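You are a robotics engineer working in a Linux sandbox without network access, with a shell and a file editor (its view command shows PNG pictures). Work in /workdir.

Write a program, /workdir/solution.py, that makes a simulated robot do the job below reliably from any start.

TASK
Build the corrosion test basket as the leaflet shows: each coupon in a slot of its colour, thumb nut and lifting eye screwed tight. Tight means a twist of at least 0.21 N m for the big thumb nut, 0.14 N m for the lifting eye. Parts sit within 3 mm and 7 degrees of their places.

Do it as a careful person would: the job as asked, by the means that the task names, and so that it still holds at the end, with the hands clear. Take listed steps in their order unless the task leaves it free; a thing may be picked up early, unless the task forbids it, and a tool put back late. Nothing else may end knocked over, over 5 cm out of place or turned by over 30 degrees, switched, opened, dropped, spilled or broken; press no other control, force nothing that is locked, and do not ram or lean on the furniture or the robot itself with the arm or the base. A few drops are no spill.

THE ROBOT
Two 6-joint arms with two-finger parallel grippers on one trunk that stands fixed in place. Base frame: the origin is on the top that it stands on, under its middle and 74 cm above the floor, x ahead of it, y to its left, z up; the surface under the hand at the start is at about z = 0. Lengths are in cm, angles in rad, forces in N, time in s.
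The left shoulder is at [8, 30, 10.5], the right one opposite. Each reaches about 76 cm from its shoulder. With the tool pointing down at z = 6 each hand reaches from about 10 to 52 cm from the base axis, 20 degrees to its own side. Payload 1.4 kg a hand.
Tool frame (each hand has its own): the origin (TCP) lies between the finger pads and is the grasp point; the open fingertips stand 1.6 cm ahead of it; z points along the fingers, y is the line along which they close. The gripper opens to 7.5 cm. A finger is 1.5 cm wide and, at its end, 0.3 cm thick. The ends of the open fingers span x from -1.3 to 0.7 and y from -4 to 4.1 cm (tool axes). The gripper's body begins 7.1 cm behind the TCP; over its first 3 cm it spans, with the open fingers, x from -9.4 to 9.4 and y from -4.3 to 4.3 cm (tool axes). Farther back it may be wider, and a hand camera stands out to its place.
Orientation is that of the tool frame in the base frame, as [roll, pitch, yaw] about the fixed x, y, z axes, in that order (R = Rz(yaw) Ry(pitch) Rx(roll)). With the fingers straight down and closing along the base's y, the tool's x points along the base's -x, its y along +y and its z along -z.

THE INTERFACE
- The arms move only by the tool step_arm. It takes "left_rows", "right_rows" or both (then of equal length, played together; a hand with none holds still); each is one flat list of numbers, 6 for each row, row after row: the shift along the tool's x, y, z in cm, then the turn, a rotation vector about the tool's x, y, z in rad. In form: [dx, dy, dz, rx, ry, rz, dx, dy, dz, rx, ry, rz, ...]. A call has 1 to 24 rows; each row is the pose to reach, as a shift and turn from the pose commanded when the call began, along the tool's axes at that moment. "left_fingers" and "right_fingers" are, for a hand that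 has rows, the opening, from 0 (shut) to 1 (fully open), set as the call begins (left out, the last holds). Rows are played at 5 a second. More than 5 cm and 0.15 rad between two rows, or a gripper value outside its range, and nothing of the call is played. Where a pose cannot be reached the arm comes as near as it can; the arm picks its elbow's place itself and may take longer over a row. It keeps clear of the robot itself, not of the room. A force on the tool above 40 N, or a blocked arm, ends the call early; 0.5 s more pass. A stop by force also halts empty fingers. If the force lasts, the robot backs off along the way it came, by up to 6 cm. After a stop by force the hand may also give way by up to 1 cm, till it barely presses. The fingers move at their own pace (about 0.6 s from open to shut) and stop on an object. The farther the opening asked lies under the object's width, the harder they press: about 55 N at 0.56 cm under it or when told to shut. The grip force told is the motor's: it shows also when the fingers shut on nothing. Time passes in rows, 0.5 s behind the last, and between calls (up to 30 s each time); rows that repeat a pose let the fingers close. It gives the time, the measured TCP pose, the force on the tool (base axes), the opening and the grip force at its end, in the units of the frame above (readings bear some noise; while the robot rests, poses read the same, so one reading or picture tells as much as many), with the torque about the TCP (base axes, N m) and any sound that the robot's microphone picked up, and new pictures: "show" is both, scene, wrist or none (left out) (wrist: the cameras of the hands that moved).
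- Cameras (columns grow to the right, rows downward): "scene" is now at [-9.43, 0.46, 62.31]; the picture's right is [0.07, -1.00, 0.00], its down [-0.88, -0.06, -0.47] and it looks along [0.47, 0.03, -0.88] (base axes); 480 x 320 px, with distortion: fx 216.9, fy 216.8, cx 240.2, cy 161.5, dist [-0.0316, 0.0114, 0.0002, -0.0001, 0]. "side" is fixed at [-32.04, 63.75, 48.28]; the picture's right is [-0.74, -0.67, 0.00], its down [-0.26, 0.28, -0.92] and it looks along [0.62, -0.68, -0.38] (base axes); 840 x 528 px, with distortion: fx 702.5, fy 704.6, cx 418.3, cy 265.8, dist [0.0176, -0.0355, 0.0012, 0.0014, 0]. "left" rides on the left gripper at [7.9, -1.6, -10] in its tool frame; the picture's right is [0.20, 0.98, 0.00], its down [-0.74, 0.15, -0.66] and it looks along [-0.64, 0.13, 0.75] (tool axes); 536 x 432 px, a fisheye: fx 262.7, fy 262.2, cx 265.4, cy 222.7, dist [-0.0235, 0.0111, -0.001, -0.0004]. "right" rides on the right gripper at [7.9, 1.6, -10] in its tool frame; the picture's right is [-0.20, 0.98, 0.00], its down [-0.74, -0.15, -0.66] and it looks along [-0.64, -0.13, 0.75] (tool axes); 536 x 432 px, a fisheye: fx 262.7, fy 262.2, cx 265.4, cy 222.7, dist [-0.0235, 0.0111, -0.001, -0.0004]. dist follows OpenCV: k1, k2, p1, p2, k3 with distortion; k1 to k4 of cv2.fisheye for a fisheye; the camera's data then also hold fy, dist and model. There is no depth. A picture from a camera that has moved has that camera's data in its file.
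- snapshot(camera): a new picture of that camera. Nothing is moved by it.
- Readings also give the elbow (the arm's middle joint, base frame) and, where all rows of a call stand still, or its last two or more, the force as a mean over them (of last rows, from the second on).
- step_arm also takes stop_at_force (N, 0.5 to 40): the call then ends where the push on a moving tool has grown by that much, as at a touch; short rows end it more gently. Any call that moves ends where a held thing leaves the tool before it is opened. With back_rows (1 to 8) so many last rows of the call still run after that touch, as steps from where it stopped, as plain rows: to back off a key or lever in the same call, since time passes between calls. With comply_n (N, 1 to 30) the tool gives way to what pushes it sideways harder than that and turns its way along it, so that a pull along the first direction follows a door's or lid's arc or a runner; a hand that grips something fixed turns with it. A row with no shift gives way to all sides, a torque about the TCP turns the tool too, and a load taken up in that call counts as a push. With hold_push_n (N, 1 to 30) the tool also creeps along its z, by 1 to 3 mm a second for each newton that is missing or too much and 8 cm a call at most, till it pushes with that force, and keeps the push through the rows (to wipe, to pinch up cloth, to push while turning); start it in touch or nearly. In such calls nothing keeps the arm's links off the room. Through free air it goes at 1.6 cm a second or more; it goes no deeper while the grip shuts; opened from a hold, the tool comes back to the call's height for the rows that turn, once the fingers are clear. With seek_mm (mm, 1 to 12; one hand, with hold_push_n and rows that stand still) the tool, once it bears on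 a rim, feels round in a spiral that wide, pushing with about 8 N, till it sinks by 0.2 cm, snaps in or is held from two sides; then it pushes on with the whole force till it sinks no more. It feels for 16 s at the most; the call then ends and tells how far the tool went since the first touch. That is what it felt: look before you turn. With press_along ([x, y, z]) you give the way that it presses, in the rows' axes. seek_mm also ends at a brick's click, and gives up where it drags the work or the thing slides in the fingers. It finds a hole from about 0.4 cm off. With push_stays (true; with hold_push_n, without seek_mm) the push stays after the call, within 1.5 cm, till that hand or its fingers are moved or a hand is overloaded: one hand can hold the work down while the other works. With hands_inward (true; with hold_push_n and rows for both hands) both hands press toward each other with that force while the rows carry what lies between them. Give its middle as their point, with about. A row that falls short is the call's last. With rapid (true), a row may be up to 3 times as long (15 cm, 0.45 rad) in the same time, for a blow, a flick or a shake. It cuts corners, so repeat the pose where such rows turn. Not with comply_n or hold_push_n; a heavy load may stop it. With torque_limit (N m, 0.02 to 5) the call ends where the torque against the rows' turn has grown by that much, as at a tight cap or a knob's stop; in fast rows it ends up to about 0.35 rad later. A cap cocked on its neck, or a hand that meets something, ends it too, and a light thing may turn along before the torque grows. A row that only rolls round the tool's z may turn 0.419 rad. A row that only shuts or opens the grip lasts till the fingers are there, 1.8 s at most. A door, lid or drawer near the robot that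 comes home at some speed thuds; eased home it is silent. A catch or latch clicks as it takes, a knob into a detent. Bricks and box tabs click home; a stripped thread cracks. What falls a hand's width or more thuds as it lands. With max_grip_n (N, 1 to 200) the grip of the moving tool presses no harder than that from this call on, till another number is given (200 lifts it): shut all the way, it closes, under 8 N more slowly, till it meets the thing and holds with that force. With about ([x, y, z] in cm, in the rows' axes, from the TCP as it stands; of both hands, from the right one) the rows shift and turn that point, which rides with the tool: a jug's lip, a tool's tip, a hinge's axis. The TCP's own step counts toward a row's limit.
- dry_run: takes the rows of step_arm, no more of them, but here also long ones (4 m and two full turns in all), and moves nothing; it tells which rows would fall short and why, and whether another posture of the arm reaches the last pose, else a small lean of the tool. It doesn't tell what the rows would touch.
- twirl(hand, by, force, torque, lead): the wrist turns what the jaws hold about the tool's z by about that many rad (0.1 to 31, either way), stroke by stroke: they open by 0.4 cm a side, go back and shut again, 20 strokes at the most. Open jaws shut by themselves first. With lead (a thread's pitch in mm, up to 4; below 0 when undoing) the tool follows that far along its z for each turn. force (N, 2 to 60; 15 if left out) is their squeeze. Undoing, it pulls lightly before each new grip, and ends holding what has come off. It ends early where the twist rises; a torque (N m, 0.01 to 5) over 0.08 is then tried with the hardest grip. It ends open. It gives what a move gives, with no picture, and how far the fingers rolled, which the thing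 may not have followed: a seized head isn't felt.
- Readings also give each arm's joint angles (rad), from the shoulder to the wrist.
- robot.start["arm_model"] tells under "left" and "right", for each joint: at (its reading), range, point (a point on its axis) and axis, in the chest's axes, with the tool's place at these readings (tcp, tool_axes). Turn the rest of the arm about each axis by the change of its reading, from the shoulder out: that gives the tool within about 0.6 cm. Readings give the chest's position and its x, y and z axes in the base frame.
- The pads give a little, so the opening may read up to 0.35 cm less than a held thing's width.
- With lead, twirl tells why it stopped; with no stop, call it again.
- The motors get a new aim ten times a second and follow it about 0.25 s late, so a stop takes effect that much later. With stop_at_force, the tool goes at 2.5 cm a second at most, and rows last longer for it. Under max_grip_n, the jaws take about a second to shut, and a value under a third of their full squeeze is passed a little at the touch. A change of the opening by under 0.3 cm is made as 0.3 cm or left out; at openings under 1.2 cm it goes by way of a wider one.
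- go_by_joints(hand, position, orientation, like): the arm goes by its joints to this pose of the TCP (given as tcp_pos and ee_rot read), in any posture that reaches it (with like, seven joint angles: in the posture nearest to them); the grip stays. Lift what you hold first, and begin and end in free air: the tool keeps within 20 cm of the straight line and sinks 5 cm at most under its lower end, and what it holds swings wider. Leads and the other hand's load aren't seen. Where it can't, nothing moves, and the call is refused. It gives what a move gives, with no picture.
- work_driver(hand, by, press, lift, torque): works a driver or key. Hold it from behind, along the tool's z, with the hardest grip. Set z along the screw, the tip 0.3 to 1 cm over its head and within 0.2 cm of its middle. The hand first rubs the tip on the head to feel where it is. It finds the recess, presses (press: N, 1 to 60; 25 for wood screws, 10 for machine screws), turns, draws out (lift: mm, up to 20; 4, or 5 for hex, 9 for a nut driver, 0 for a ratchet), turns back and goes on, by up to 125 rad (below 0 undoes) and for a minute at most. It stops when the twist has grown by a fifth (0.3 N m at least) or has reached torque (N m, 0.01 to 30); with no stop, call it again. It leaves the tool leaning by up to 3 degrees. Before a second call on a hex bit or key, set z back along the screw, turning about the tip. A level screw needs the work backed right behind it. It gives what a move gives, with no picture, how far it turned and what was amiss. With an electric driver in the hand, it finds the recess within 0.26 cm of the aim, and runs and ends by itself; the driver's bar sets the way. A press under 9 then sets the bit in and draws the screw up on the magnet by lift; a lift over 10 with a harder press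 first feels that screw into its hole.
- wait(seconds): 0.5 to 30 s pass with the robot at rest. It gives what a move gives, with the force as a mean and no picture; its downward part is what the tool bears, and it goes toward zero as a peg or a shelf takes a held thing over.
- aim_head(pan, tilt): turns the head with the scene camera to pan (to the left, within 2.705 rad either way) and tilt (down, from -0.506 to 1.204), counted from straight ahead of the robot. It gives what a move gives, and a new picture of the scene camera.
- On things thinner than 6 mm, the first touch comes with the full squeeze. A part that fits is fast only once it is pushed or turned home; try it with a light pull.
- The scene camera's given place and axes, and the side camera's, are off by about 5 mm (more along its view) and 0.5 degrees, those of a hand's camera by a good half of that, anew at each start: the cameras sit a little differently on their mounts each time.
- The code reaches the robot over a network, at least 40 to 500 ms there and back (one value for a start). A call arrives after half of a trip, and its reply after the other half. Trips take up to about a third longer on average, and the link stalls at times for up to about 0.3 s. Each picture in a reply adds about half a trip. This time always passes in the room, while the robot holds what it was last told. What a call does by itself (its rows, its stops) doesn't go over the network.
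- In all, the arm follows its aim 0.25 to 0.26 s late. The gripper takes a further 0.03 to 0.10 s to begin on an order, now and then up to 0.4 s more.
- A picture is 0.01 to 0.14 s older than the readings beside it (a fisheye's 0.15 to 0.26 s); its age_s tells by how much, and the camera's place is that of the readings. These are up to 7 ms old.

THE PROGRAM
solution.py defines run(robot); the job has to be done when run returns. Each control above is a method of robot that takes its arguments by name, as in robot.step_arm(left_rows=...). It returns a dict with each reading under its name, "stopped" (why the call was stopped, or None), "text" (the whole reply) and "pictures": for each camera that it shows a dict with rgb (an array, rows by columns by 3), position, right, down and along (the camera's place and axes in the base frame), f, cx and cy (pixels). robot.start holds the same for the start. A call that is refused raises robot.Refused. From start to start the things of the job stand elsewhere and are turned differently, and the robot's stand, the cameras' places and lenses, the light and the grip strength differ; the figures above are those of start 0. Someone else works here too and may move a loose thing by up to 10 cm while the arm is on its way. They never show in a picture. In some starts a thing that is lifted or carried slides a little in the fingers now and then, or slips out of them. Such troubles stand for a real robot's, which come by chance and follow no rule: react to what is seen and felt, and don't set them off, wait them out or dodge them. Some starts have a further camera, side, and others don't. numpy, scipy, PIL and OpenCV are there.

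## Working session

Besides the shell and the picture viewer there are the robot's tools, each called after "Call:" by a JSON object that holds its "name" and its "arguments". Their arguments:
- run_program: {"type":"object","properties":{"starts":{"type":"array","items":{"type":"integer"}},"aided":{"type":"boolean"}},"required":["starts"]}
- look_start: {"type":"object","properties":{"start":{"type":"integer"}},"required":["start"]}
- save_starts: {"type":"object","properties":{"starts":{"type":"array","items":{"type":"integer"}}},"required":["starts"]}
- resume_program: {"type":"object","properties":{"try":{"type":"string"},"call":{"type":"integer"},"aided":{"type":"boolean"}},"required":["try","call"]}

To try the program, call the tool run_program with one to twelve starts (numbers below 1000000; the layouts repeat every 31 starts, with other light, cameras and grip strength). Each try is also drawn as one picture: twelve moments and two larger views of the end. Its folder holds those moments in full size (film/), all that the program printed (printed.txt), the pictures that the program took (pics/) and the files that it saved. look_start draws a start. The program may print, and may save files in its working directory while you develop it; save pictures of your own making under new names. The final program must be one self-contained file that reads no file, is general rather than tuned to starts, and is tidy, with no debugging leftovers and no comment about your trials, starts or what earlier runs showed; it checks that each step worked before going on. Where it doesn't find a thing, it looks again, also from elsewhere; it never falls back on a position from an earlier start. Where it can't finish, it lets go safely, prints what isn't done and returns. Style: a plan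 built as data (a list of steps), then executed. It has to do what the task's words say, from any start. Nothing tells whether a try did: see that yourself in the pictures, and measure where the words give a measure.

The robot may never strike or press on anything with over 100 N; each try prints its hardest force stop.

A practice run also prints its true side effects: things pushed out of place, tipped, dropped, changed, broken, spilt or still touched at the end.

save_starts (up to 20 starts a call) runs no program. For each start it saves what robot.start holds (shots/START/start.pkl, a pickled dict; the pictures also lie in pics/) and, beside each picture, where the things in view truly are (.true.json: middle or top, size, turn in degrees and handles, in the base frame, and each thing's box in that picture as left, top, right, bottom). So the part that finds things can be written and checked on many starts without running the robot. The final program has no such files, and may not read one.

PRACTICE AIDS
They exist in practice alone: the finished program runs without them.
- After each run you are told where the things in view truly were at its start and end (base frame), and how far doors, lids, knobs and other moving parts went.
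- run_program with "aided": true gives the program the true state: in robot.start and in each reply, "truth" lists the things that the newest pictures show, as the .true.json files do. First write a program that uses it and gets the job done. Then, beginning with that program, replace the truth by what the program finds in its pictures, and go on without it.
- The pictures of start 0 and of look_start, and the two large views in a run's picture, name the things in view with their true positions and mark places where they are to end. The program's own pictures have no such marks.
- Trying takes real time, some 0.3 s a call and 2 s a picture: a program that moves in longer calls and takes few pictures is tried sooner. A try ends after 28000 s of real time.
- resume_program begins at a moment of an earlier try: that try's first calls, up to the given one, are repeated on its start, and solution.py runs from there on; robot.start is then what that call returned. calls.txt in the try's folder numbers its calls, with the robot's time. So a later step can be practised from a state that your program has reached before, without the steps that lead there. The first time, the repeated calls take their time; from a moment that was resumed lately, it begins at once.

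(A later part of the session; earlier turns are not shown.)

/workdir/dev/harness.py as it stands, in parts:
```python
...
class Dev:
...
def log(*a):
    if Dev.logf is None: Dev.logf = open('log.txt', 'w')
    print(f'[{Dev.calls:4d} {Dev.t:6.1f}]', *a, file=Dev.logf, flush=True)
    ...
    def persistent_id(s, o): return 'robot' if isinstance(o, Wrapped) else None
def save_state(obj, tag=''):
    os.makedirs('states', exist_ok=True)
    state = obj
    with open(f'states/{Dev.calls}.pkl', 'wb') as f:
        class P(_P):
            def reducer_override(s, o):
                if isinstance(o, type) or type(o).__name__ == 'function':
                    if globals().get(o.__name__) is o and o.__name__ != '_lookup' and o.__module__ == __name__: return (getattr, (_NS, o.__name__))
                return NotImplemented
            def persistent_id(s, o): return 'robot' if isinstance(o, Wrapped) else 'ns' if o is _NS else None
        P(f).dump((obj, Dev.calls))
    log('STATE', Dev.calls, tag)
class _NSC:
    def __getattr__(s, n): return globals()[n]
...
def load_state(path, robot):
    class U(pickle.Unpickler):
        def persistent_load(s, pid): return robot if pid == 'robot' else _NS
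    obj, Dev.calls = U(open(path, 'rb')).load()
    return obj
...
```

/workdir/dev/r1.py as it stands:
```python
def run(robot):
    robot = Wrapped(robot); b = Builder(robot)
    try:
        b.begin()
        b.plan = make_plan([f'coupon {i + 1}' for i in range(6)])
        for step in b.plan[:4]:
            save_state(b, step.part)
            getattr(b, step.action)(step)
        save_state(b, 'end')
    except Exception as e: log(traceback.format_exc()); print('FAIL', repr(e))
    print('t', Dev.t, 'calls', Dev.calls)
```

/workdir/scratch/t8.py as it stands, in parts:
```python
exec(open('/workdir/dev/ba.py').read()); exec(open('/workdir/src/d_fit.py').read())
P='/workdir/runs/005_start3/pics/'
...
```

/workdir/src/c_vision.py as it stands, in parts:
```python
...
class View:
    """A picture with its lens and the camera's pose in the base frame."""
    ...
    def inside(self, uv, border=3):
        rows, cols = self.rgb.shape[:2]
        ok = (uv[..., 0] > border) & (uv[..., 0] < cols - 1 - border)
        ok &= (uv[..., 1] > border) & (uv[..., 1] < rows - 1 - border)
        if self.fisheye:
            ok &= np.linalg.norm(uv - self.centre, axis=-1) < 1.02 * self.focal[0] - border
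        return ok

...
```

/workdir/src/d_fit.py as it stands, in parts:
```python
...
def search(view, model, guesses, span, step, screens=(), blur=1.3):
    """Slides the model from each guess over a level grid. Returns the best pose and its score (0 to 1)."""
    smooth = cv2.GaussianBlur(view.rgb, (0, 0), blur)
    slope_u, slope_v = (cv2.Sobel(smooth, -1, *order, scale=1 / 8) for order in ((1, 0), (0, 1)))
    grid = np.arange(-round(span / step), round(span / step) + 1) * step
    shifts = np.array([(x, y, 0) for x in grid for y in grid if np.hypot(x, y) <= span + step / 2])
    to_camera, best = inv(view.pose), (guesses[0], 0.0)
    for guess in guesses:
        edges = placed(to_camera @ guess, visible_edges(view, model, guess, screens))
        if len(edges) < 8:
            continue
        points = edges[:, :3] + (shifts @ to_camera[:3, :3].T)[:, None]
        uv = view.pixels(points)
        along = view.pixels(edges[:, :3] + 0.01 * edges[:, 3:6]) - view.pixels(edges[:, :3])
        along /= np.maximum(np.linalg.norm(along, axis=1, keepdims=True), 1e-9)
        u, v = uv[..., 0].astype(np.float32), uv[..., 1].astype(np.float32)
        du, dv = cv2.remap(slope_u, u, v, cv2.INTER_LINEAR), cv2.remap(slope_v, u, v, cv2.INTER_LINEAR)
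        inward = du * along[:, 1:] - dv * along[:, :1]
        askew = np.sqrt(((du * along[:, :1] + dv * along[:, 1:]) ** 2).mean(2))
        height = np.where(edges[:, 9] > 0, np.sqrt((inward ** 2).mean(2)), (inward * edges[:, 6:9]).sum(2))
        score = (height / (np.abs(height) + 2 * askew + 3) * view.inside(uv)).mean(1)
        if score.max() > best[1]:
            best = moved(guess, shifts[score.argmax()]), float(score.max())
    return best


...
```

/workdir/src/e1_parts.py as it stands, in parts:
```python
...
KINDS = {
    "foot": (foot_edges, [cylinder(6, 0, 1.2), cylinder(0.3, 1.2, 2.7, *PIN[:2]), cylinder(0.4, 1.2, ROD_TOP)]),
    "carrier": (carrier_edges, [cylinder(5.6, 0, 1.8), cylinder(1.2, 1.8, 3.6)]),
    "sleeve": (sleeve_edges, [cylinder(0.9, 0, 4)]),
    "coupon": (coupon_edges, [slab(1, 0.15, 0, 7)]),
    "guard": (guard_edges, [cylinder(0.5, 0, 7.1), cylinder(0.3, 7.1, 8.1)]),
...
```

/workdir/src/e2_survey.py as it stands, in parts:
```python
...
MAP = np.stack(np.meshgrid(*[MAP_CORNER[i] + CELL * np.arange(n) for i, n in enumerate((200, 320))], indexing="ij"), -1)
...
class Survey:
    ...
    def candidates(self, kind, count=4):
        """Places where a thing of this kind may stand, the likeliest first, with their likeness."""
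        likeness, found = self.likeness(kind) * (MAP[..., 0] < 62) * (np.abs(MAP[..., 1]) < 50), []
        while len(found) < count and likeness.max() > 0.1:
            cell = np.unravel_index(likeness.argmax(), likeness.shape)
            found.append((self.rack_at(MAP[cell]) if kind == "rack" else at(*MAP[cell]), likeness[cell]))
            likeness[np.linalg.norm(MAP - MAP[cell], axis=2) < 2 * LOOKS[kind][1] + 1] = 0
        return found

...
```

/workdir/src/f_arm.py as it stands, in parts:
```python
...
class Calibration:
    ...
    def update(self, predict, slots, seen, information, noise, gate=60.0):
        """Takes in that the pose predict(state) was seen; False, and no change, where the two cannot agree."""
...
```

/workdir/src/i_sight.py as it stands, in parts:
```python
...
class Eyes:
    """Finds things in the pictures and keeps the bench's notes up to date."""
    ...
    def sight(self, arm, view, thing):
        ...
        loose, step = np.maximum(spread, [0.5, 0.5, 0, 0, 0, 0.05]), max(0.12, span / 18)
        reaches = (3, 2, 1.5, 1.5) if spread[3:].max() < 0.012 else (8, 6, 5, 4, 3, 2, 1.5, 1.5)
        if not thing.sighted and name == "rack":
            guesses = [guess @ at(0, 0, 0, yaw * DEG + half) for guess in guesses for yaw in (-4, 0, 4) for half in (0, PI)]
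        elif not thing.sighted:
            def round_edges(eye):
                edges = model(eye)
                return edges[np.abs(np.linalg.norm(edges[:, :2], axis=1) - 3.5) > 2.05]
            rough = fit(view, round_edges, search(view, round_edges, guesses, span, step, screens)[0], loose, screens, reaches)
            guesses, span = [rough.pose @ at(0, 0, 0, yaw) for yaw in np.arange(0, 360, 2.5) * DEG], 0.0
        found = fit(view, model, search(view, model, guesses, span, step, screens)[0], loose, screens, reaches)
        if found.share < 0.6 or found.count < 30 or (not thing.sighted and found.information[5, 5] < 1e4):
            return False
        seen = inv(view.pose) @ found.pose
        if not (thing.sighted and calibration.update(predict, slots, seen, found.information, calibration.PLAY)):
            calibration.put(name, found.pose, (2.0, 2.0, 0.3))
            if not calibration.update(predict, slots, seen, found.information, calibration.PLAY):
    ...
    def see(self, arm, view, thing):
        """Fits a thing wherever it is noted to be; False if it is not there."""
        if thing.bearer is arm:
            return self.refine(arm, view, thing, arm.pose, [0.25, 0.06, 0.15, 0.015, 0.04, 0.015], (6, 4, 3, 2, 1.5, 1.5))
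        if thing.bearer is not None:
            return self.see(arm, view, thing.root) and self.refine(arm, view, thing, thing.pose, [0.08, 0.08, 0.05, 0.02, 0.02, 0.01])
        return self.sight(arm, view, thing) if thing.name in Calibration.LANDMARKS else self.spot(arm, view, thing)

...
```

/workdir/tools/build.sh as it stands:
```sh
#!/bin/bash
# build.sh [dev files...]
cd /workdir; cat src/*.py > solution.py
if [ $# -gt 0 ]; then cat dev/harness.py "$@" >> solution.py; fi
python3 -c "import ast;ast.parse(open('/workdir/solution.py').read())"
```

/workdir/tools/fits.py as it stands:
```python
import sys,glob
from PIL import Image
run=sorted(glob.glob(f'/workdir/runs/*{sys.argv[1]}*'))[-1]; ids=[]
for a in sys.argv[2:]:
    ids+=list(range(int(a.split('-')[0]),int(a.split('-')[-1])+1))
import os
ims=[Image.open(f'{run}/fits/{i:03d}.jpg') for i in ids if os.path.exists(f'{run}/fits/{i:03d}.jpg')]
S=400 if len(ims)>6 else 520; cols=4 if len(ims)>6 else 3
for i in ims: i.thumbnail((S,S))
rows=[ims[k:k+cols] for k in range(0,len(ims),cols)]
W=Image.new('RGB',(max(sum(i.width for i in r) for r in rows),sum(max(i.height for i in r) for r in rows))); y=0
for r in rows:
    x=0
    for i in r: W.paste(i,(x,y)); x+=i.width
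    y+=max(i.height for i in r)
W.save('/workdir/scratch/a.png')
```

Call:
{"name": "run_program", "arguments": {"starts": [0,3,7,20], "aided": true}}

```text
start 0: the program ran to its end; ended at 116 s after 48 calls; force stops 0; side effects: none; picture: runs/015_start0/film.png
truly, at the start (base frame, cm): basket foot middle [16.5, 8.7, 7.4], turned 83.0 degrees; slotted carrier middle [27.5, 26.7, 1.8], turned 87.0 degrees; keeper disc middle [41.9, 24.7, 1.2], turned -100.0 degrees; copper coupon middle [23.0, -13.3, 3.9], turned -89.0 degrees; brass coupon middle [39.8, -12.9, 3.9], turned -89.0 degrees; steel coupon middle [31.4, -13.1, 3.9], turned -89.0 degrees; copper coupon middle [35.6, -13.0, 3.9], turned -89.0 degrees; brass coupon middle [27.2, -13.2, 3.9], turned -89.0 degrees; steel coupon middle [44.0, -12.8, 3.9], turned -89.0 degrees; guard rod middle [35.8, -19.2, 4.5], turned -89.0 degrees; guard rod middle [40.0, -19.1, 4.5], turned -89.0 degrees; guard rod middle [44.2, -19.0, 4.5], turned -89.0 degrees; spacer sleeve middle [23.6, -25.2, 2.0], turned 103.0 degrees; thick washer middle [23.2, -19.5, 3.1], turned -89.0 degrees; big thumb nut middle [39.6, -28.3, 0.7], turned 125.0 degrees; lifting eye middle [28.5, 1.8, 0.8], turned -168.0 degrees
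truly, at the end (base frame, cm): basket foot middle [16.5, 8.7, 7.4], turned 83.0 degrees; slotted carrier middle [27.5, 26.7, 1.8], turned 87.0 degrees; keeper disc middle [41.9, 24.7, 1.2], turned -100.0 degrees; copper coupon middle [23.0, -13.3, 3.9], turned -89.0 degrees; brass coupon middle [39.8, -12.9, 3.9], turned -89.0 degrees; steel coupon middle [31.4, -13.1, 3.9], turned -89.0 degrees; copper coupon middle [35.6, -13.0, 3.9], turned -89.0 degrees; brass coupon middle [27.2, -13.2, 3.9], turned -89.0 degrees; steel coupon middle [44.0, -12.8, 3.9], turned -89.0 degrees; guard rod middle [35.8, -19.2, 4.5], turned -89.0 degrees; guard rod middle [40.0, -19.1, 4.5], turned -89.0 degrees; guard rod middle [44.2, -19.0, 4.5], turned -89.0 degrees; spacer sleeve middle [23.6, -25.2, 2.0], turned 103.0 degrees; thick washer middle [23.2, -19.5, 3.1], turned -89.0 degrees; big thumb nut middle [39.6, -28.3, 0.7], turned 125.0 degrees; lifting eye middle [28.5, 1.8, 0.8], turned -168.0 degrees
FAIL Trouble('cannot make out the foot')
t 115.5 calls 48

start 3: the program ran to its end; ended at 114 s after 51 calls; force stops 0; side effects: none; picture: runs/015_start3/film.png
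truly, at the start (base frame, cm): basket foot middle [25.1, -2.0, 7.4], turned 87.0 degrees; slotted carrier middle [20.8, 18.8, 1.8], turned -108.0 degrees; keeper disc middle [40.1, 25.0, 1.2], turned 38.0 degrees; copper coupon middle [19.9, -16.9, 3.9], turned -86.0 degrees; brass coupon middle [36.7, -15.8, 3.9], turned -86.0 degrees; steel coupon middle [28.3, -16.3, 3.9], turned -86.0 degrees; copper coupon middle [32.5, -16.0, 3.9], turned -86.0 degrees; brass coupon middle [24.1, -16.6, 3.9], turned -86.0 degrees; steel coupon middle [40.8, -15.5, 3.9], turned -86.0 degrees; guard rod middle [32.9, -22.2, 4.5], turned -86.0 degrees; guard rod middle [37.1, -22.0, 4.5], turned -86.0 degrees; guard rod middle [41.2, -21.7, 4.5], turned -86.0 degrees; spacer sleeve middle [48.1, 4.7, 2.0], turned -55.0 degrees; thick washer middle [20.3, -23.1, 3.1], turned -86.0 degrees; big thumb nut middle [44.6, -5.8, 0.7], turned -91.0 degrees; lifting eye middle [35.5, -34.6, 0.8], turned -84.0 degrees
truly, at the end (base frame, cm): basket foot middle [25.1, -2.0, 7.4], turned 87.0 degrees; slotted carrier middle [20.8, 18.8, 1.8], turned -108.0 degrees; keeper disc middle [40.1, 25.0, 1.2], turned 38.0 degrees; copper coupon middle [19.9, -16.9, 3.9], turned -86.0 degrees; brass coupon middle [36.7, -15.8, 3.9], turned -86.0 degrees; steel coupon middle [28.3, -16.3, 3.9], turned -86.0 degrees; copper coupon middle [32.5, -16.0, 3.9], turned -86.0 degrees; brass coupon middle [24.1, -16.6, 3.9], turned -86.0 degrees; steel coupon middle [40.8, -15.5, 3.9], turned -86.0 degrees; guard rod middle [32.9, -22.2, 4.5], turned -86.0 degrees; guard rod middle [37.1, -22.0, 4.5], turned -86.0 degrees; guard rod middle [41.2, -21.7, 4.5], turned -86.0 degrees; spacer sleeve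 middle [48.1, 4.7, 2.0], turned -55.0 degrees; thick washer middle [20.3, -23.1, 3.1], turned -86.0 degrees; big thumb nut middle [44.6, -5.8, 0.7], turned -91.0 degrees; lifting eye middle [35.5, -34.6, 0.8], turned -84.0 degrees
FAIL Trouble('cannot make out the foot')
t 113.8 calls 51

start 7: the program ran to its end; ended at 127 s after 51 calls; force stops 0; side effects: none; picture: runs/015_start7/film.png
truly, at the start (base frame, cm): basket foot middle [25.0, 2.0, 7.4], turned 177.0 degrees; slotted carrier middle [18.4, 19.9, 1.8], turned 110.0 degrees; keeper disc middle [39.5, 11.8, 1.2], turned 5.0 degrees; copper coupon middle [24.5, -10.5, 3.9], turned -89.0 degrees; brass coupon middle [41.3, -10.2, 3.9], turned -89.0 degrees; steel coupon middle [32.9, -10.4, 3.9], turned -89.0 degrees; copper coupon middle [37.1, -10.3, 3.9], turned -89.0 degrees; brass coupon middle [28.7, -10.4, 3.9], turned -89.0 degrees; steel coupon middle [45.5, -10.2, 3.9], turned -89.0 degrees; guard rod middle [37.2, -16.5, 4.5], turned -89.0 degrees; guard rod middle [41.4, -16.4, 4.5], turned -89.0 degrees; guard rod middle [45.6, -16.4, 4.5], turned -89.0 degrees; spacer sleeve middle [18.9, -10.4, 2.0], turned 125.0 degrees; thick washer middle [24.6, -16.7, 3.1], turned -89.0 degrees; big thumb nut middle [36.6, 0.9, 0.7], turned 57.0 degrees; lifting eye middle [29.4, 13.2, 0.8], turned -167.0 degrees
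truly, at the end (base frame, cm): basket foot middle [25.0, 2.0, 7.4], turned 177.0 degrees; slotted carrier middle [18.4, 19.9, 1.8], turned 110.0 degrees; keeper disc middle [39.5, 11.8, 1.2], turned 5.0 degrees; copper coupon middle [24.5, -10.5, 3.9], turned -89.0 degrees; brass coupon middle [41.3, -10.2, 3.9], turned -89.0 degrees; steel coupon middle [32.9, -10.4, 3.9], turned -89.0 degrees; copper coupon middle [37.1, -10.3, 3.9], turned -89.0 degrees; brass coupon middle [28.7, -10.4, 3.9], turned -89.0 degrees; steel coupon middle [45.5, -10.2, 3.9], turned -89.0 degrees; guard rod middle [37.2, -16.5, 4.5], turned -89.0 degrees; guard rod middle [41.4, -16.4, 4.5], turned -89.0 degrees; guard rod middle [45.6, -16.4, 4.5], turned -89.0 degrees; spacer sleeve middle [18.9, -10.4, 2.0], turned 125.0 degrees; thick washer middle [24.6, -16.7, 3.1], turned -89.0 degrees; big thumb nut middle [36.6, 0.9, 0.7], turned 57.0 degrees; lifting eye middle [29.4, 13.2, 0.8], turned -167.0 degrees
FAIL Trouble('cannot make out the foot')
t 126.8 calls 51

start 20: the program ran to its end; ended at 115 s after 52 calls; force stops 0; side effects: none; picture: runs/015_start20/film.png
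truly, at the start (base frame, cm): basket foot middle [36.7, 15.1, 7.4], turned 73.0 degrees; slotted carrier middle [18.2, 31.2, 1.8], turned 89.0 degrees; keeper disc middle [48.9, 33.5, 1.2], turned 131.0 degrees; copper coupon middle [16.6, -7.4, 3.9], turned -87.0 degrees; brass coupon middle [33.4, -6.5, 3.9], turned -87.0 degrees; steel coupon middle [25.0, -7.0, 3.9], turned -87.0 degrees; copper coupon middle [29.2, -6.7, 3.9], turned -87.0 degrees; brass coupon middle [20.8, -7.2, 3.9], turned -87.0 degrees; steel coupon middle [37.6, -6.3, 3.9], turned -87.0 degrees; guard rod middle [29.5, -12.9, 4.5], turned -87.0 degrees; guard rod middle [33.7, -12.7, 4.5], turned -87.0 degrees; guard rod middle [37.9, -12.5, 4.5], turned -87.0 degrees; spacer sleeve middle [28.1, -22.6, 2.0], turned -156.0 degrees; thick washer middle [16.9, -13.6, 3.1], turned -87.0 degrees; big thumb nut middle [31.5, 3.1, 0.7], turned 129.0 degrees; lifting eye middle [22.6, 1.7, 0.8], turned 57.0 degrees
truly, at the end (base frame, cm): basket foot middle [36.7, 15.1, 7.4], turned 73.0 degrees; slotted carrier middle [18.2, 31.2, 1.8], turned 89.0 degrees; keeper disc middle [48.9, 33.5, 1.2], turned 131.0 degrees; copper coupon middle [16.6, -7.4, 3.9], turned -87.0 degrees; brass coupon middle [33.4, -6.5, 3.9], turned -87.0 degrees; steel coupon middle [25.0, -7.0, 3.9], turned -87.0 degrees; copper coupon middle [29.2, -6.7, 3.9], turned -87.0 degrees; brass coupon middle [20.8, -7.2, 3.9], turned -87.0 degrees; steel coupon middle [37.6, -6.3, 3.9], turned -87.0 degrees; guard rod middle [29.5, -12.9, 4.5], turned -87.0 degrees; guard rod middle [33.7, -12.7, 4.5], turned -87.0 degrees; guard rod middle [37.9, -12.5, 4.5], turned -87.0 degrees; spacer sleeve middle [28.1, -22.6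, 2.0], turned -156.0 degrees; thick washer middle [16.9, -13.6, 3.1], turned -87.0 degrees; big thumb nut middle [31.5, 3.1, 0.7], turned 129.0 degrees; lifting eye middle [22.6, 1.7, 0.8], turned 57.0 degrees
FAIL Trouble('cannot make out the foot')
t 114.1 calls 52
```

```bash
cd /workdir && cut -c1-220 runs/015_start0/log.txt | head -50; python3 tools/fits.py 015_start0 3-10; ls runs/015_start0 runs/015_start0/pics | head -40
```

```text
[   0    0.0]   fit1 find_mount_ share 0.97 n 56 moved [ 0.14 -0.01 -0.36  0.1  -0.1   0.1 ]
[   1    2.2] =route [[ 1.5  -0.    1.35  1.3  -0.   -0.  ]] left to [ 8.27 61.97 24.86] lean 28
[   2    7.2]   fit2 find_mount_ share 0.98 n 57 moved [ 0.37  0.14 -0.32 -0.02 -0.12  0.07]
[   3    9.2] =route [[-1.5  -0.    1.35  1.3   0.    0.  ]] right to [  8.27 -61.97  24.86] lean 28
[   4   14.3] survey [rack,carrier,foot,keeper]
[   6   15.5] locate keeper
[   6   15.5] .look_at keeper [left,right]
[   6   15.5] ..=route [[ 1.5   0.06  1.21  1.39 -0.01 -0.  ],[-0.11  0.07  1.48  1.24 -0.   -0.  ],[-0.11  0.04  1.67  1.08 -0.    0.  ]] left to [38.1  26.55 15.3 ] lean 20
[   9   23.2]   fit3 sight_keeper share 0.98 n 65 moved [-0.08 -0.08  0.3  -0.97 -3.05 -0.07]
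[   9   23.2]   fit4 sight_keeper share 0.99 n 101 moved [-0.01  0.    0.01 -0.08  0.04  0.82]
[   9   23.2] ..=see True left keeper est [40.68 24.68 -0.03] yaw 20.6 tilt 0.1 TRUE [41.9, 24.7, 1.2] z0 0.0 yaw -100.0 tilt 0
[   9   23.2] locate carrier
[   9   23.2] .look_at carrier [left,right]
[   9   23.2] ..=route [[-0.11 -0.53  2.07  1.25 -0.   -0.  ]] left to [22.9  28.16 15.9 ] lean 20
[  11   26.0]   fit5 sight_carrier share 0.98 n 59 moved [ 0.03 -0.08 -0.09 -0.07 -0.13 -0.11]
[  11   26.0]   fit6 sight_carrier share 0.99 n 217 moved [ 0.   -0.   -0.02  0.03 -0.02  0.76]
[  11   26.0] ..=see True left carrier est [25.96 26.92  0.01] yaw 88.1 tilt 0.0 TRUE [27.5, 26.7, 1.8] z0 0.0 yaw 87.0 tilt 0
[  11   26.0] locate foot
[  11   26.0] .look_at foot [left,right]
[  11   26.0] ..=route [[-1.05 -0.5   1.93  1.36 -0.    0.  ]] left to [14.39 15.25 18.85] lean 20
[  13   29.9]   fit7 sight_foot share 0.97 n 100 moved [-0.11  0.23  0.23 -1.18 -0.47 -0.16]
[  13   29.9]   fit8 sight_foot share 0.98 n 101 moved [-0.    0.    0.01 -0.14  0.01 -0.06]
[  13   29.9] ..=see False left foot est [17.6  9.6  0. ] yaw 0.0 tilt 0.0 TRUE [16.5, 8.7, 7.4] z0 0.0 yaw 83.0 tilt 0
[  14   29.9] ..=route [[ 1.5  -0.    1.35  1.3  -0.   -0.  ]] left to [ 8.27 61.97 24.86] lean 28
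[  16   38.9] ..=route [[ 1.29  0.16  1.39  1.24 -0.    0.  ]] right to [15.77  3.36 18.85] lean 20
[  19   47.7]   fit9 sight_foot share 0.91 n 94 moved [ 0.04  0.03 -0.05 -1.04 -1.26  0.03]
[  19   47.7]   fit10 sight_foot share 0.91 n 94 moved [-0.    0.   -0.   -0.03 -0.    0.04]
[  19   47.7] ..=see False right foot est [17.6  9.6  0. ] yaw 0.0 tilt 0.0 TRUE [16.5, 8.7, 7.4] z0 0.0 yaw 83.0 tilt 0
[  20   47.7] .survey [foot] []
[  20   47.7] ..=route [[-1.5  -0.    1.35  1.3   0.    0.  ]] right to [  8.27 -61.97  24.86] lean 28
[  24   58.4] .look_at foot [left,right]
[  24   58.4] ..=route [[-1.05 -0.5   1.93  1.36 -0.    0.  ]] left to [14.39 15.25 18.85] lean 20
[  27   67.0]   fit11 sight_foot share 0.98 n 101 moved [-0.04  0.08  0.2  -1.14 -0.58 -0.24]
[  27   67.0]   fit12 sight_foot share 0.97 n 100 moved [-0.    0.    0.01 -0.15 -0.01 -0.13]
[  27   67.0] ..=see False left foot est [17.6  9.6  0. ] yaw 0.0 tilt 0.0 TRUE [16.5, 8.7, 7.4] z0 0.0 yaw 83.0 tilt 0
[  28   67.0] ..=route [[ 1.5  -0.    1.35  1.3  -0.   -0.  ]] left to [ 8.27 61.97 24.86] lean 28
[  30   75.9] ..=route [[ 1.29  0.16  1.39  1.24 -0.    0.  ]] right to [15.77  3.36 18.85] lean 20
[  33   84.8]   fit13 sight_foot share 0.93 n 97 moved [ 0.23  0.09 -0.03 -0.77 -1.36 -0.02]
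[  33   84.8]   fit14 sight_foot share 0.93 n 97 moved [ 0.   -0.   -0.   -0.01 -0.   -0.01]
[  33   84.8] ..=see False right foot est [17.6  9.6  0. ] yaw 0.0 tilt 0.0 TRUE [16.5, 8.7, 7.4] z0 0.0 yaw 83.0 tilt 0
[  34   84.8] .survey [foot] [[17.6  9.6]]
[  34   84.8] ..=route [[-1.5  -0.    1.35  1.3   0.    0.  ]] right to [  8.27 -61.97  24.86] lean 28
[  38   95.5] .look_at foot [left,right]
[  38   95.5] ..=route [[-1.92  0.79  0.6   0.91  0.3   0.26],[-1.92  0.68  1.08  0.55  0.3   0.26]] left to [-10.58 -26.26  13.21] lean 50
[  40  105.3]   ! step_arm None | left hand out of reach, approached as far as the arm can: row 16 (row 16: the arm would meet the other arm; short by 0.7 cm and 0.017 rad)
[  41  106.1]   ! step_arm None | left hand out of reach, approached as far as the arm can: row 1 (row 1: the arm would meet the other arm; short by 1.5 cm and 0.017 rad)
[  42  106.1]   fit15 sight_foot share 0.00 n 0 moved [0. 0. 0. 0. 0. 0.]
[  42  106.1]   no overlay OpenCV(4.12.0) /io/opencv/modules/imgproc/src/imgwarp.cpp:1703: error: (-215:Assertion failed) !_map1.empty() in function 'remap'

[  42  106.1]   fit16 sight_foot share 0.00 n 0 moved [0. 0. 0. 0. 0. 0.]
runs/015_start0:
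calls.txt
film
film.png
fits
log.txt
pics
printed.txt
solution.py

runs/015_start0/pics:
000_left.json
000_left.png
000_right.json
000_right.png
000_scene.json
000_scene.png
000_side.json
000_side.png
007_scene.json
007_scene.png
008_scene.json
008_scene.png
012_left.json
012_left.png
014_left.json
014_left.png
017_left.json
017_left.png
018_scene.json
018_scene.png
025_right.json
025_right.png
026_scene.json
026_scene.png
030_scene.json
030_scene.png
031_scene.json
031_scene.png
035_left.json
```

View /workdir/scratch/a.png

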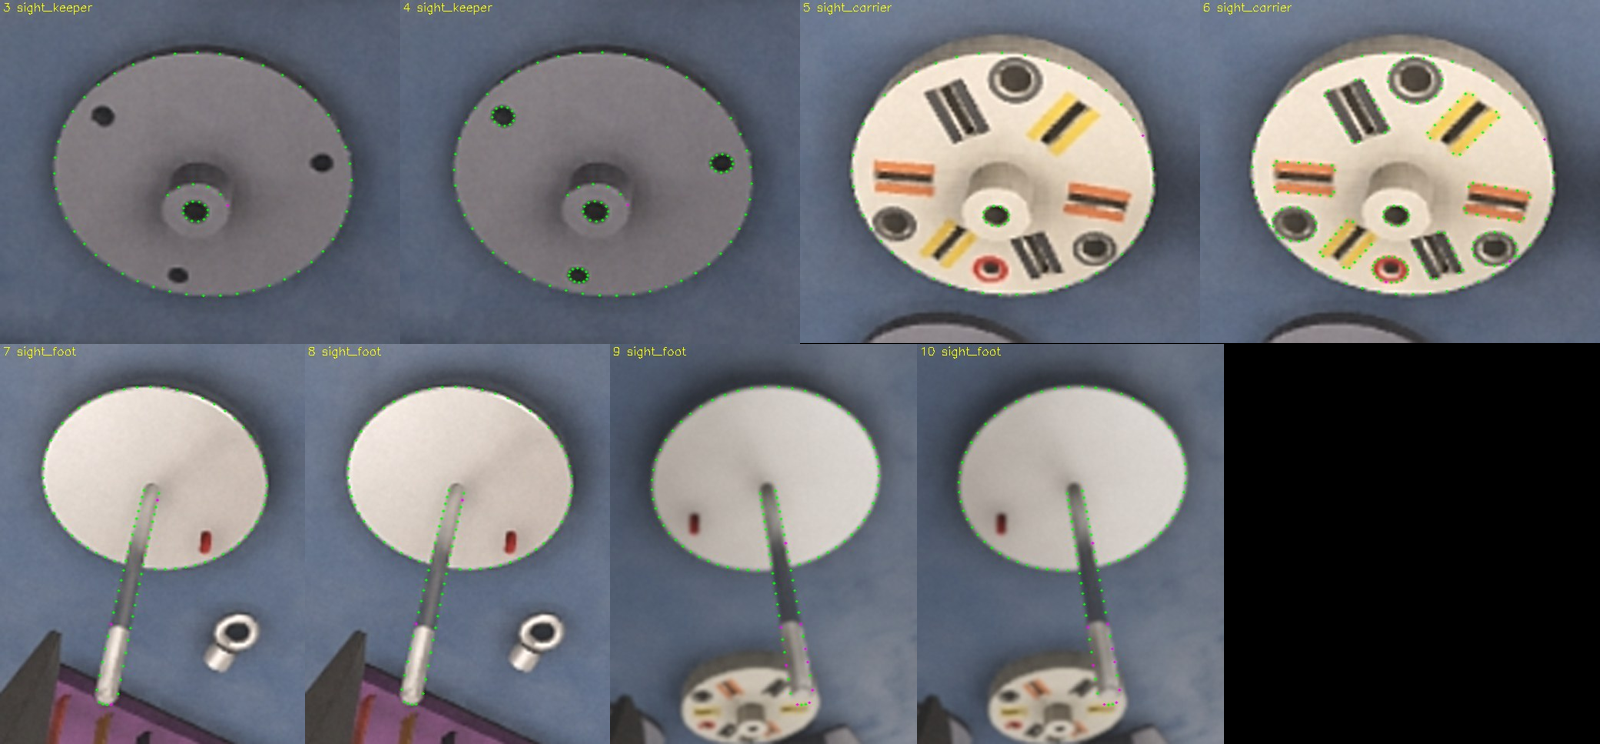

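```bash
cd /workdir && python3 - <<'EOF'
p='/workdir/src/d_fit.py'; s=open(p).read()
s=s.replace('''Returns the best pose and its score (0 to 1)."""''','''Returns the pose where most edges match."""''')
s=s.replace("* view.inside(uv)).mean(1)","* view.inside(uv)).sum(1)")
s=s.replace("float(score.max())\n    return best\n","score.max()\n    return best[0]\n")
open(p,'w').write(s)
p='/workdir/src/i_sight.py'; s=open(p).read()
s=s.replace("screens)[0]","screens)")
open(p,'w').write(s)
p='/workdir/src/e2_survey.py'; s=open(p).read()
s=s.replace("(MAP[..., 0] < 62) *","(np.abs(MAP[..., 0] - 30) < 32) *")
open(p,'w').write(s)
EOF
cat >> dev/trace.py <<'EOF'
View.__getstate__ = lambda s: {**s.__dict__, 'rgb': cv2.imencode('.png', s.rgb.astype(np.uint8))[1]}
View.__setstate__ = lambda s, d: s.__dict__.update({**d, 'rgb': cv2.imdecode(d['rgb'], 1).astype(np.float32)})
_see = Eyes.see
def _see_saved(self, arm, view, thing):
    if sys._getframe(1).f_code.co_name != 'see' and not os.environ.get('OFFLINE'):
        os.makedirs('sees', exist_ok=True); c, self.bench.clutter = self.bench.clutter, None
        dump((self, arm, view, thing, Dev.truth), f'sees/{Dev.n + 1}.pkl'); self.bench.clutter = c
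    return _see(self, arm, view, thing)
Eyes.see = _see_saved
EOF
python3 - <<'EOF'
p='/workdir/dev/harness.py'; s=open(p).read()
a=s.index("def save_state"); b=s.index("class _NSC")
s=s[:a]+'''def dump(obj, path):
    class P(pickle.Pickler):
        def reducer_override(s, o):
            if isinstance(o, type) or type(o).__name__ == 'function':
                if globals().get(o.__name__) is o and o.__module__ == __name__: return (getattr, (_NS, o.__name__))
            return NotImplemented
        def persistent_id(s, o): return 'robot' if isinstance(o, Wrapped) else 'ns' if o is _NS else None
    with open(path, 'wb') as f: P(f).dump((obj, Dev.calls))
def save_state(obj, tag=''):
    os.makedirs('states', exist_ok=True); dump(obj, f'states/{Dev.calls}.pkl'); log('STATE', Dev.calls, tag)
'''+s[b:]
open(p,'w').write(s)
EOF
cat > dev/off.py <<'EOF'
# offline replay of saved sightings: exec this, then see_case(run, n)
import sys,glob,os
os.environ['OFFLINE']='1'
exec(''.join(open(f).read() for f in sorted(glob.glob('/workdir/src/*.py'))+['/workdir/dev/harness.py','/workdir/dev/trace.py']))
os.makedirs('/workdir/runs/000_off',exist_ok=True); os.chdir('/workdir/runs/000_off'); Dev.logf=sys.stdout
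def rundir(r): return sorted(glob.glob(f'/workdir/runs/*{r}'))[-1]
def case(r,n):
    eyes,arm,view,thing,Dev.truth=load_state(f'{rundir(r)}/sees/{n}.pkl',None)
    for t in eyes.bench.things.values(): t.edges,t.shape=KINDS[t.kind]
    return eyes,arm,view,thing
def state(r,n):
    b=load_state(f'{rundir(r)}/states/{n}.pkl',None)
    for t in b.things.values(): t.edges,t.shape=KINDS[t.kind]
    return b
if __name__=='__main__' and len(sys.argv)>2 and sys.argv[0].endswith('off.py'):
    for n in sys.argv[2:]:
        eyes,arm,view,thing=case(sys.argv[1],n); eyes.see(arm,view,thing)
EOF
cat > tools/L.sh <<'EOF'
#!/bin/bash
# L.sh run [from-line] [count]: compact log
f=$(ls -d /workdir/runs/*$1 | tail -1)/log.txt
sed -E 's/ +/ /g; s/\[ /[/g; s/ \]/]/g; s/=route \[\[.*\]\] (left|right) to/go \1/' $f | tail -n +${2:-1} | head -${3:-1000} | cut -c1-${W:-230}
EOF
chmod +x tools/L.sh; tools/build.sh dev/trace.py dev/r1.py; df -h . | tail -1
```

```text
/dev/vda        252G  1.8G   80G   3% /
```

Call:
{"name": "run_program", "arguments": {"starts": [0,3], "aided": true}}

```text
start 0: the program ran to its end; ended at 151 s after 60 calls; force stops 0; side effects: none; picture: runs/016_start0/film.png
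truly, at the start (base frame, cm): basket foot middle [16.5, 8.7, 7.4], turned 83.0 degrees; slotted carrier middle [27.5, 26.7, 1.8], turned 87.0 degrees; keeper disc middle [41.9, 24.7, 1.2], turned -100.0 degrees; copper coupon middle [23.0, -13.3, 3.9], turned -89.0 degrees; brass coupon middle [39.8, -12.9, 3.9], turned -89.0 degrees; steel coupon middle [31.4, -13.1, 3.9], turned -89.0 degrees; copper coupon middle [35.6, -13.0, 3.9], turned -89.0 degrees; brass coupon middle [27.2, -13.2, 3.9], turned -89.0 degrees; steel coupon middle [44.0, -12.8, 3.9], turned -89.0 degrees; guard rod middle [35.8, -19.2, 4.5], turned -89.0 degrees; guard rod middle [40.0, -19.1, 4.5], turned -89.0 degrees; guard rod middle [44.2, -19.0, 4.5], turned -89.0 degrees; spacer sleeve middle [23.6, -25.2, 2.0], turned 103.0 degrees; thick washer middle [23.2, -19.5, 3.1], turned -89.0 degrees; big thumb nut middle [39.6, -28.3, 0.7], turned 125.0 degrees; lifting eye middle [28.5, 1.8, 0.8], turned -168.0 degrees
truly, at the end (base frame, cm): basket foot middle [16.5, 8.7, 7.4], turned 83.0 degrees; slotted carrier middle [27.5, 26.7, 1.8], turned 87.0 degrees; keeper disc middle [41.9, 24.7, 1.2], turned -100.0 degrees; copper coupon middle [23.0, -13.3, 3.9], turned -89.0 degrees; brass coupon middle [39.8, -12.9, 3.9], turned -89.0 degrees; steel coupon middle [31.4, -13.1, 3.9], turned -89.0 degrees; copper coupon middle [35.6, -13.0, 3.9], turned -89.0 degrees; brass coupon middle [27.2, -13.2, 3.9], turned -89.0 degrees; steel coupon middle [44.0, -12.8, 3.9], turned -89.0 degrees; guard rod middle [35.8, -19.2, 4.5], turned -89.0 degrees; guard rod middle [40.0, -19.1, 4.5], turned -89.0 degrees; guard rod middle [44.2, -19.0, 4.5], turned -89.0 degrees; spacer sleeve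 middle [23.6, -25.2, 2.0], turned 103.0 degrees; thick washer middle [23.2, -19.5, 3.1], turned -89.0 degrees; big thumb nut middle [39.6, -28.3, 0.7], turned 125.0 degrees; lifting eye middle [28.5, 1.8, 0.8], turned -168.0 degrees
FAIL Trouble('cannot make out the eye')
t 150.7 calls 60

start 3: the program ran to its end; ended at 191 s after 67 calls; force stops 0; side effects: none; picture: runs/016_start3/film.png
truly, at the start (base frame, cm): basket foot middle [25.1, -2.0, 7.4], turned 87.0 degrees; slotted carrier middle [20.8, 18.8, 1.8], turned -108.0 degrees; keeper disc middle [40.1, 25.0, 1.2], turned 38.0 degrees; copper coupon middle [19.9, -16.9, 3.9], turned -86.0 degrees; brass coupon middle [36.7, -15.8, 3.9], turned -86.0 degrees; steel coupon middle [28.3, -16.3, 3.9], turned -86.0 degrees; copper coupon middle [32.5, -16.0, 3.9], turned -86.0 degrees; brass coupon middle [24.1, -16.6, 3.9], turned -86.0 degrees; steel coupon middle [40.8, -15.5, 3.9], turned -86.0 degrees; guard rod middle [32.9, -22.2, 4.5], turned -86.0 degrees; guard rod middle [37.1, -22.0, 4.5], turned -86.0 degrees; guard rod middle [41.2, -21.7, 4.5], turned -86.0 degrees; spacer sleeve middle [48.1, 4.7, 2.0], turned -55.0 degrees; thick washer middle [20.3, -23.1, 3.1], turned -86.0 degrees; big thumb nut middle [44.6, -5.8, 0.7], turned -91.0 degrees; lifting eye middle [35.5, -34.6, 0.8], turned -84.0 degrees
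truly, at the end (base frame, cm): basket foot middle [25.1, -2.0, 7.4], turned 87.0 degrees; slotted carrier middle [20.8, 18.8, 1.8], turned -108.0 degrees; keeper disc middle [40.1, 25.0, 1.2], turned 38.0 degrees; copper coupon middle [19.9, -16.9, 3.9], turned -86.0 degrees; brass coupon middle [36.7, -15.8, 3.9], turned -86.0 degrees; steel coupon middle [28.3, -16.3, 3.9], turned -86.0 degrees; copper coupon middle [32.5, -16.0, 3.9], turned -86.0 degrees; brass coupon middle [24.1, -16.6, 3.9], turned -86.0 degrees; steel coupon middle [40.8, -15.5, 3.9], turned -86.0 degrees; guard rod middle [32.9, -22.2, 4.5], turned -86.0 degrees; guard rod middle [37.1, -22.0, 4.5], turned -86.0 degrees; guard rod middle [41.2, -21.7, 4.5], turned -86.0 degrees; spacer sleeve middle [48.1, 4.7, 2.0], turned -55.0 degrees; thick washer middle [20.3, -23.1, 3.1], turned -86.0 degrees; big thumb nut middle [44.6, -5.8, 0.7], turned -91.0 degrees; lifting eye middle [35.5, -34.6, 0.8], turned -84.0 degrees
FAIL Trouble('cannot make out the nut')
t 190.9 calls 67
```

```bash
cd /workdir && W=170 tools/L.sh 016_start0 18 34; echo; W=170 tools/L.sh 016_start3 18 34 | grep -v "go \|look_at"; python3 tools/fits.py 016_start0 8-14; cp scratch/a.png scratch/b.png; python3 tools/fits.py 016_start3 9-14
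```

```text
[11 26.1] locate foot
[11 26.1] .look_at foot [left,right]
[11 26.1] ..go left [14.07 15.3 18.85] lean 20
[13 30.1] fit7 sight_foot share 0.98 n 101 moved [-0.05 0.1 0.23 -1.22 -0.49 -0.22]
[13 30.1] fit8 sight_foot share 0.94 n 111 moved [-0. -0. 0.01 -0.09 0.15 -0.67]
[13 30.1] ..=see True left foot est [15.22 8.41 0.11] yaw 84.0 tilt 0.8 TRUE [16.5, 8.7, 7.4] z0 0.0 yaw 83.0 tilt 0
[13 30.1] locate rack
[13 30.1] .look_at rack [left,right]
[13 30.1] ..go left [8.27 61.97 24.86] lean 28
[15 39.1] ..go right [24.72 -20.1 19.19] lean 30
[18 45.9] fit9 sight_rack share 0.74 n 254 moved [0.16 -0.14 -0.61 -1.97 0.9 -0.41]
[18 45.9] ..=see True right rack est [34.08 -16.34 0.01] yaw 0.3 tilt 0.1
[18 45.9] locate sleeve
[18 45.9] .look_at sleeve [left,right]
[18 45.9] ..go right [19.9 -24.56 13.28] lean 20
[20 51.0] fit10 spot_sleeve share 0.74 n 40 moved [0.08 -0.03 -0.05 -0.35 -0.2 -0.]
[20 51.0] ..=see True right sleeve est [24.08 -25.33 -0.05] yaw 0.0 tilt 0.4 TRUE [23.6, -25.2, 2.0] z0 0.0 yaw 103.0 tilt 0
[20 51.0] locate nut
[20 51.0] .look_at nut [left,right]
[20 51.0] ..go right [36.31 -27.89 11.93] lean 20
[22 53.9] fit11 spot_nut share 0.88 n 35 moved [0.22 -0.07 -0.19 -0.06 0.22 0.]
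[22 53.9] ..=see True right nut est [39.87 -28.42 -0.19] yaw -0.0 tilt 0.2 TRUE [39.6, -28.3, 0.7] z0 0.0 yaw 125.0 tilt 0
[22 53.9] locate eye
[22 53.9] .look_at eye [left,right]
[22 53.9] ..go right [26.81 -0.96 12.08] lean 20
[24 58.0] fit12 spot_eye share 0.39 n 23 moved [0.11 0.12 -0.09 0.39 -0.33 -0.44]
[24 58.0] ..=see False right eye est [29.2 4.7 1.38] yaw 0.0 tilt 104.0 TRUE [28.5, 1.8, 0.8] z0 -0.7 yaw -168.0 tilt 104
[25 58.0] ..go right [8.27 -61.97 24.86] lean 28
[27 67.9] ..go left [26.56 5.51 12.08] lean 20
[30 76.9] fit13 spot_eye share 0.53 n 36 moved [-0. -0.01 -0.06 -0.04 0.02 0.02]
[30 76.9] ..=see False left eye est [29.2 4.7 1.38] yaw 0.0 tilt 104.0 TRUE [28.5, 1.8, 0.8] z0 -0.7 yaw -168.0 tilt 104
[31 76.9] .survey [eye] []
[31 76.9] ..go left [8.27 61.97 24.86] lean 28
[35 88.4] .look_at eye [left,right]

[11 27.1] locate foot
[13 30.7] fit7 sight_foot share 0.91 n 95 moved [-0.26 0.35 0.52 -1.44 -0.71 -0.23]
[13 30.7] fit8 sight_foot share 0.91 n 107 moved [-0. -0. 0.02 -0.14 0.18 1.85]
[13 30.7] ..=see True left foot est [24.21 -1.63 0.22] yaw 86.3 tilt 0.8 TRUE [25.1, -2.0, 7.4] z0 0.0 yaw 87.0 tilt 0
[13 30.7] locate rack
[18 46.6] fit9 sight_rack share 0.73 n 258 moved [-0.2 0.14 0.03 3.16 -0.29 1.]
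[18 46.6] ..=see True right rack est [29.78 -19. -0.02] yaw 5.9 tilt 0.1
[18 46.6] locate sleeve
[23 65.4] fit10 spot_sleeve share 0.83 n 45 moved [0.23 0.03 -0.25 0.5 -0.29 0.]
[23 65.4] ..=see True left sleeve est [46.58 4.98 -0.25] yaw -0.0 tilt 0.6 TRUE [48.1, 4.7, 2.0] z0 0.0 yaw -55.0 tilt 0
[23 65.4] locate nut
[28 82.2] fit11 spot_nut share 0.55 n 22 moved [0.01 -0.04 -0.12 -0.04 0.09 0.]
[28 82.2] ..=see False right nut est [44.4 -5.6 0.] yaw 0.0 tilt 0.0 TRUE [44.6, -5.8, 0.7] z0 0.0 yaw -91.0 tilt 0
[34 100.4] fit12 spot_nut share 0.42 n 17 moved [0.18 -0.05 -0.19 0. -0.01 0.]
[34 100.4] ..=see False left nut est [44.4 -5.6 0.] yaw 0.0 tilt 0.0 TRUE [44.6, -5.8, 0.7] z0 0.0 yaw -91.0 tilt 0
[35 100.4] .survey [nut] []
[42 120.2] fit13 spot_nut share 0.53 n 21 moved [0.07 -0.07 -0.14 -0.03 0.1 0.]
[42 120.2] ..=see False right nut est [44.4 -5.6 0.] yaw 0.0 tilt 0.0 TRUE [44.6, -5.8, 0.7] z0 0.0 yaw -91.0 tilt 0
```

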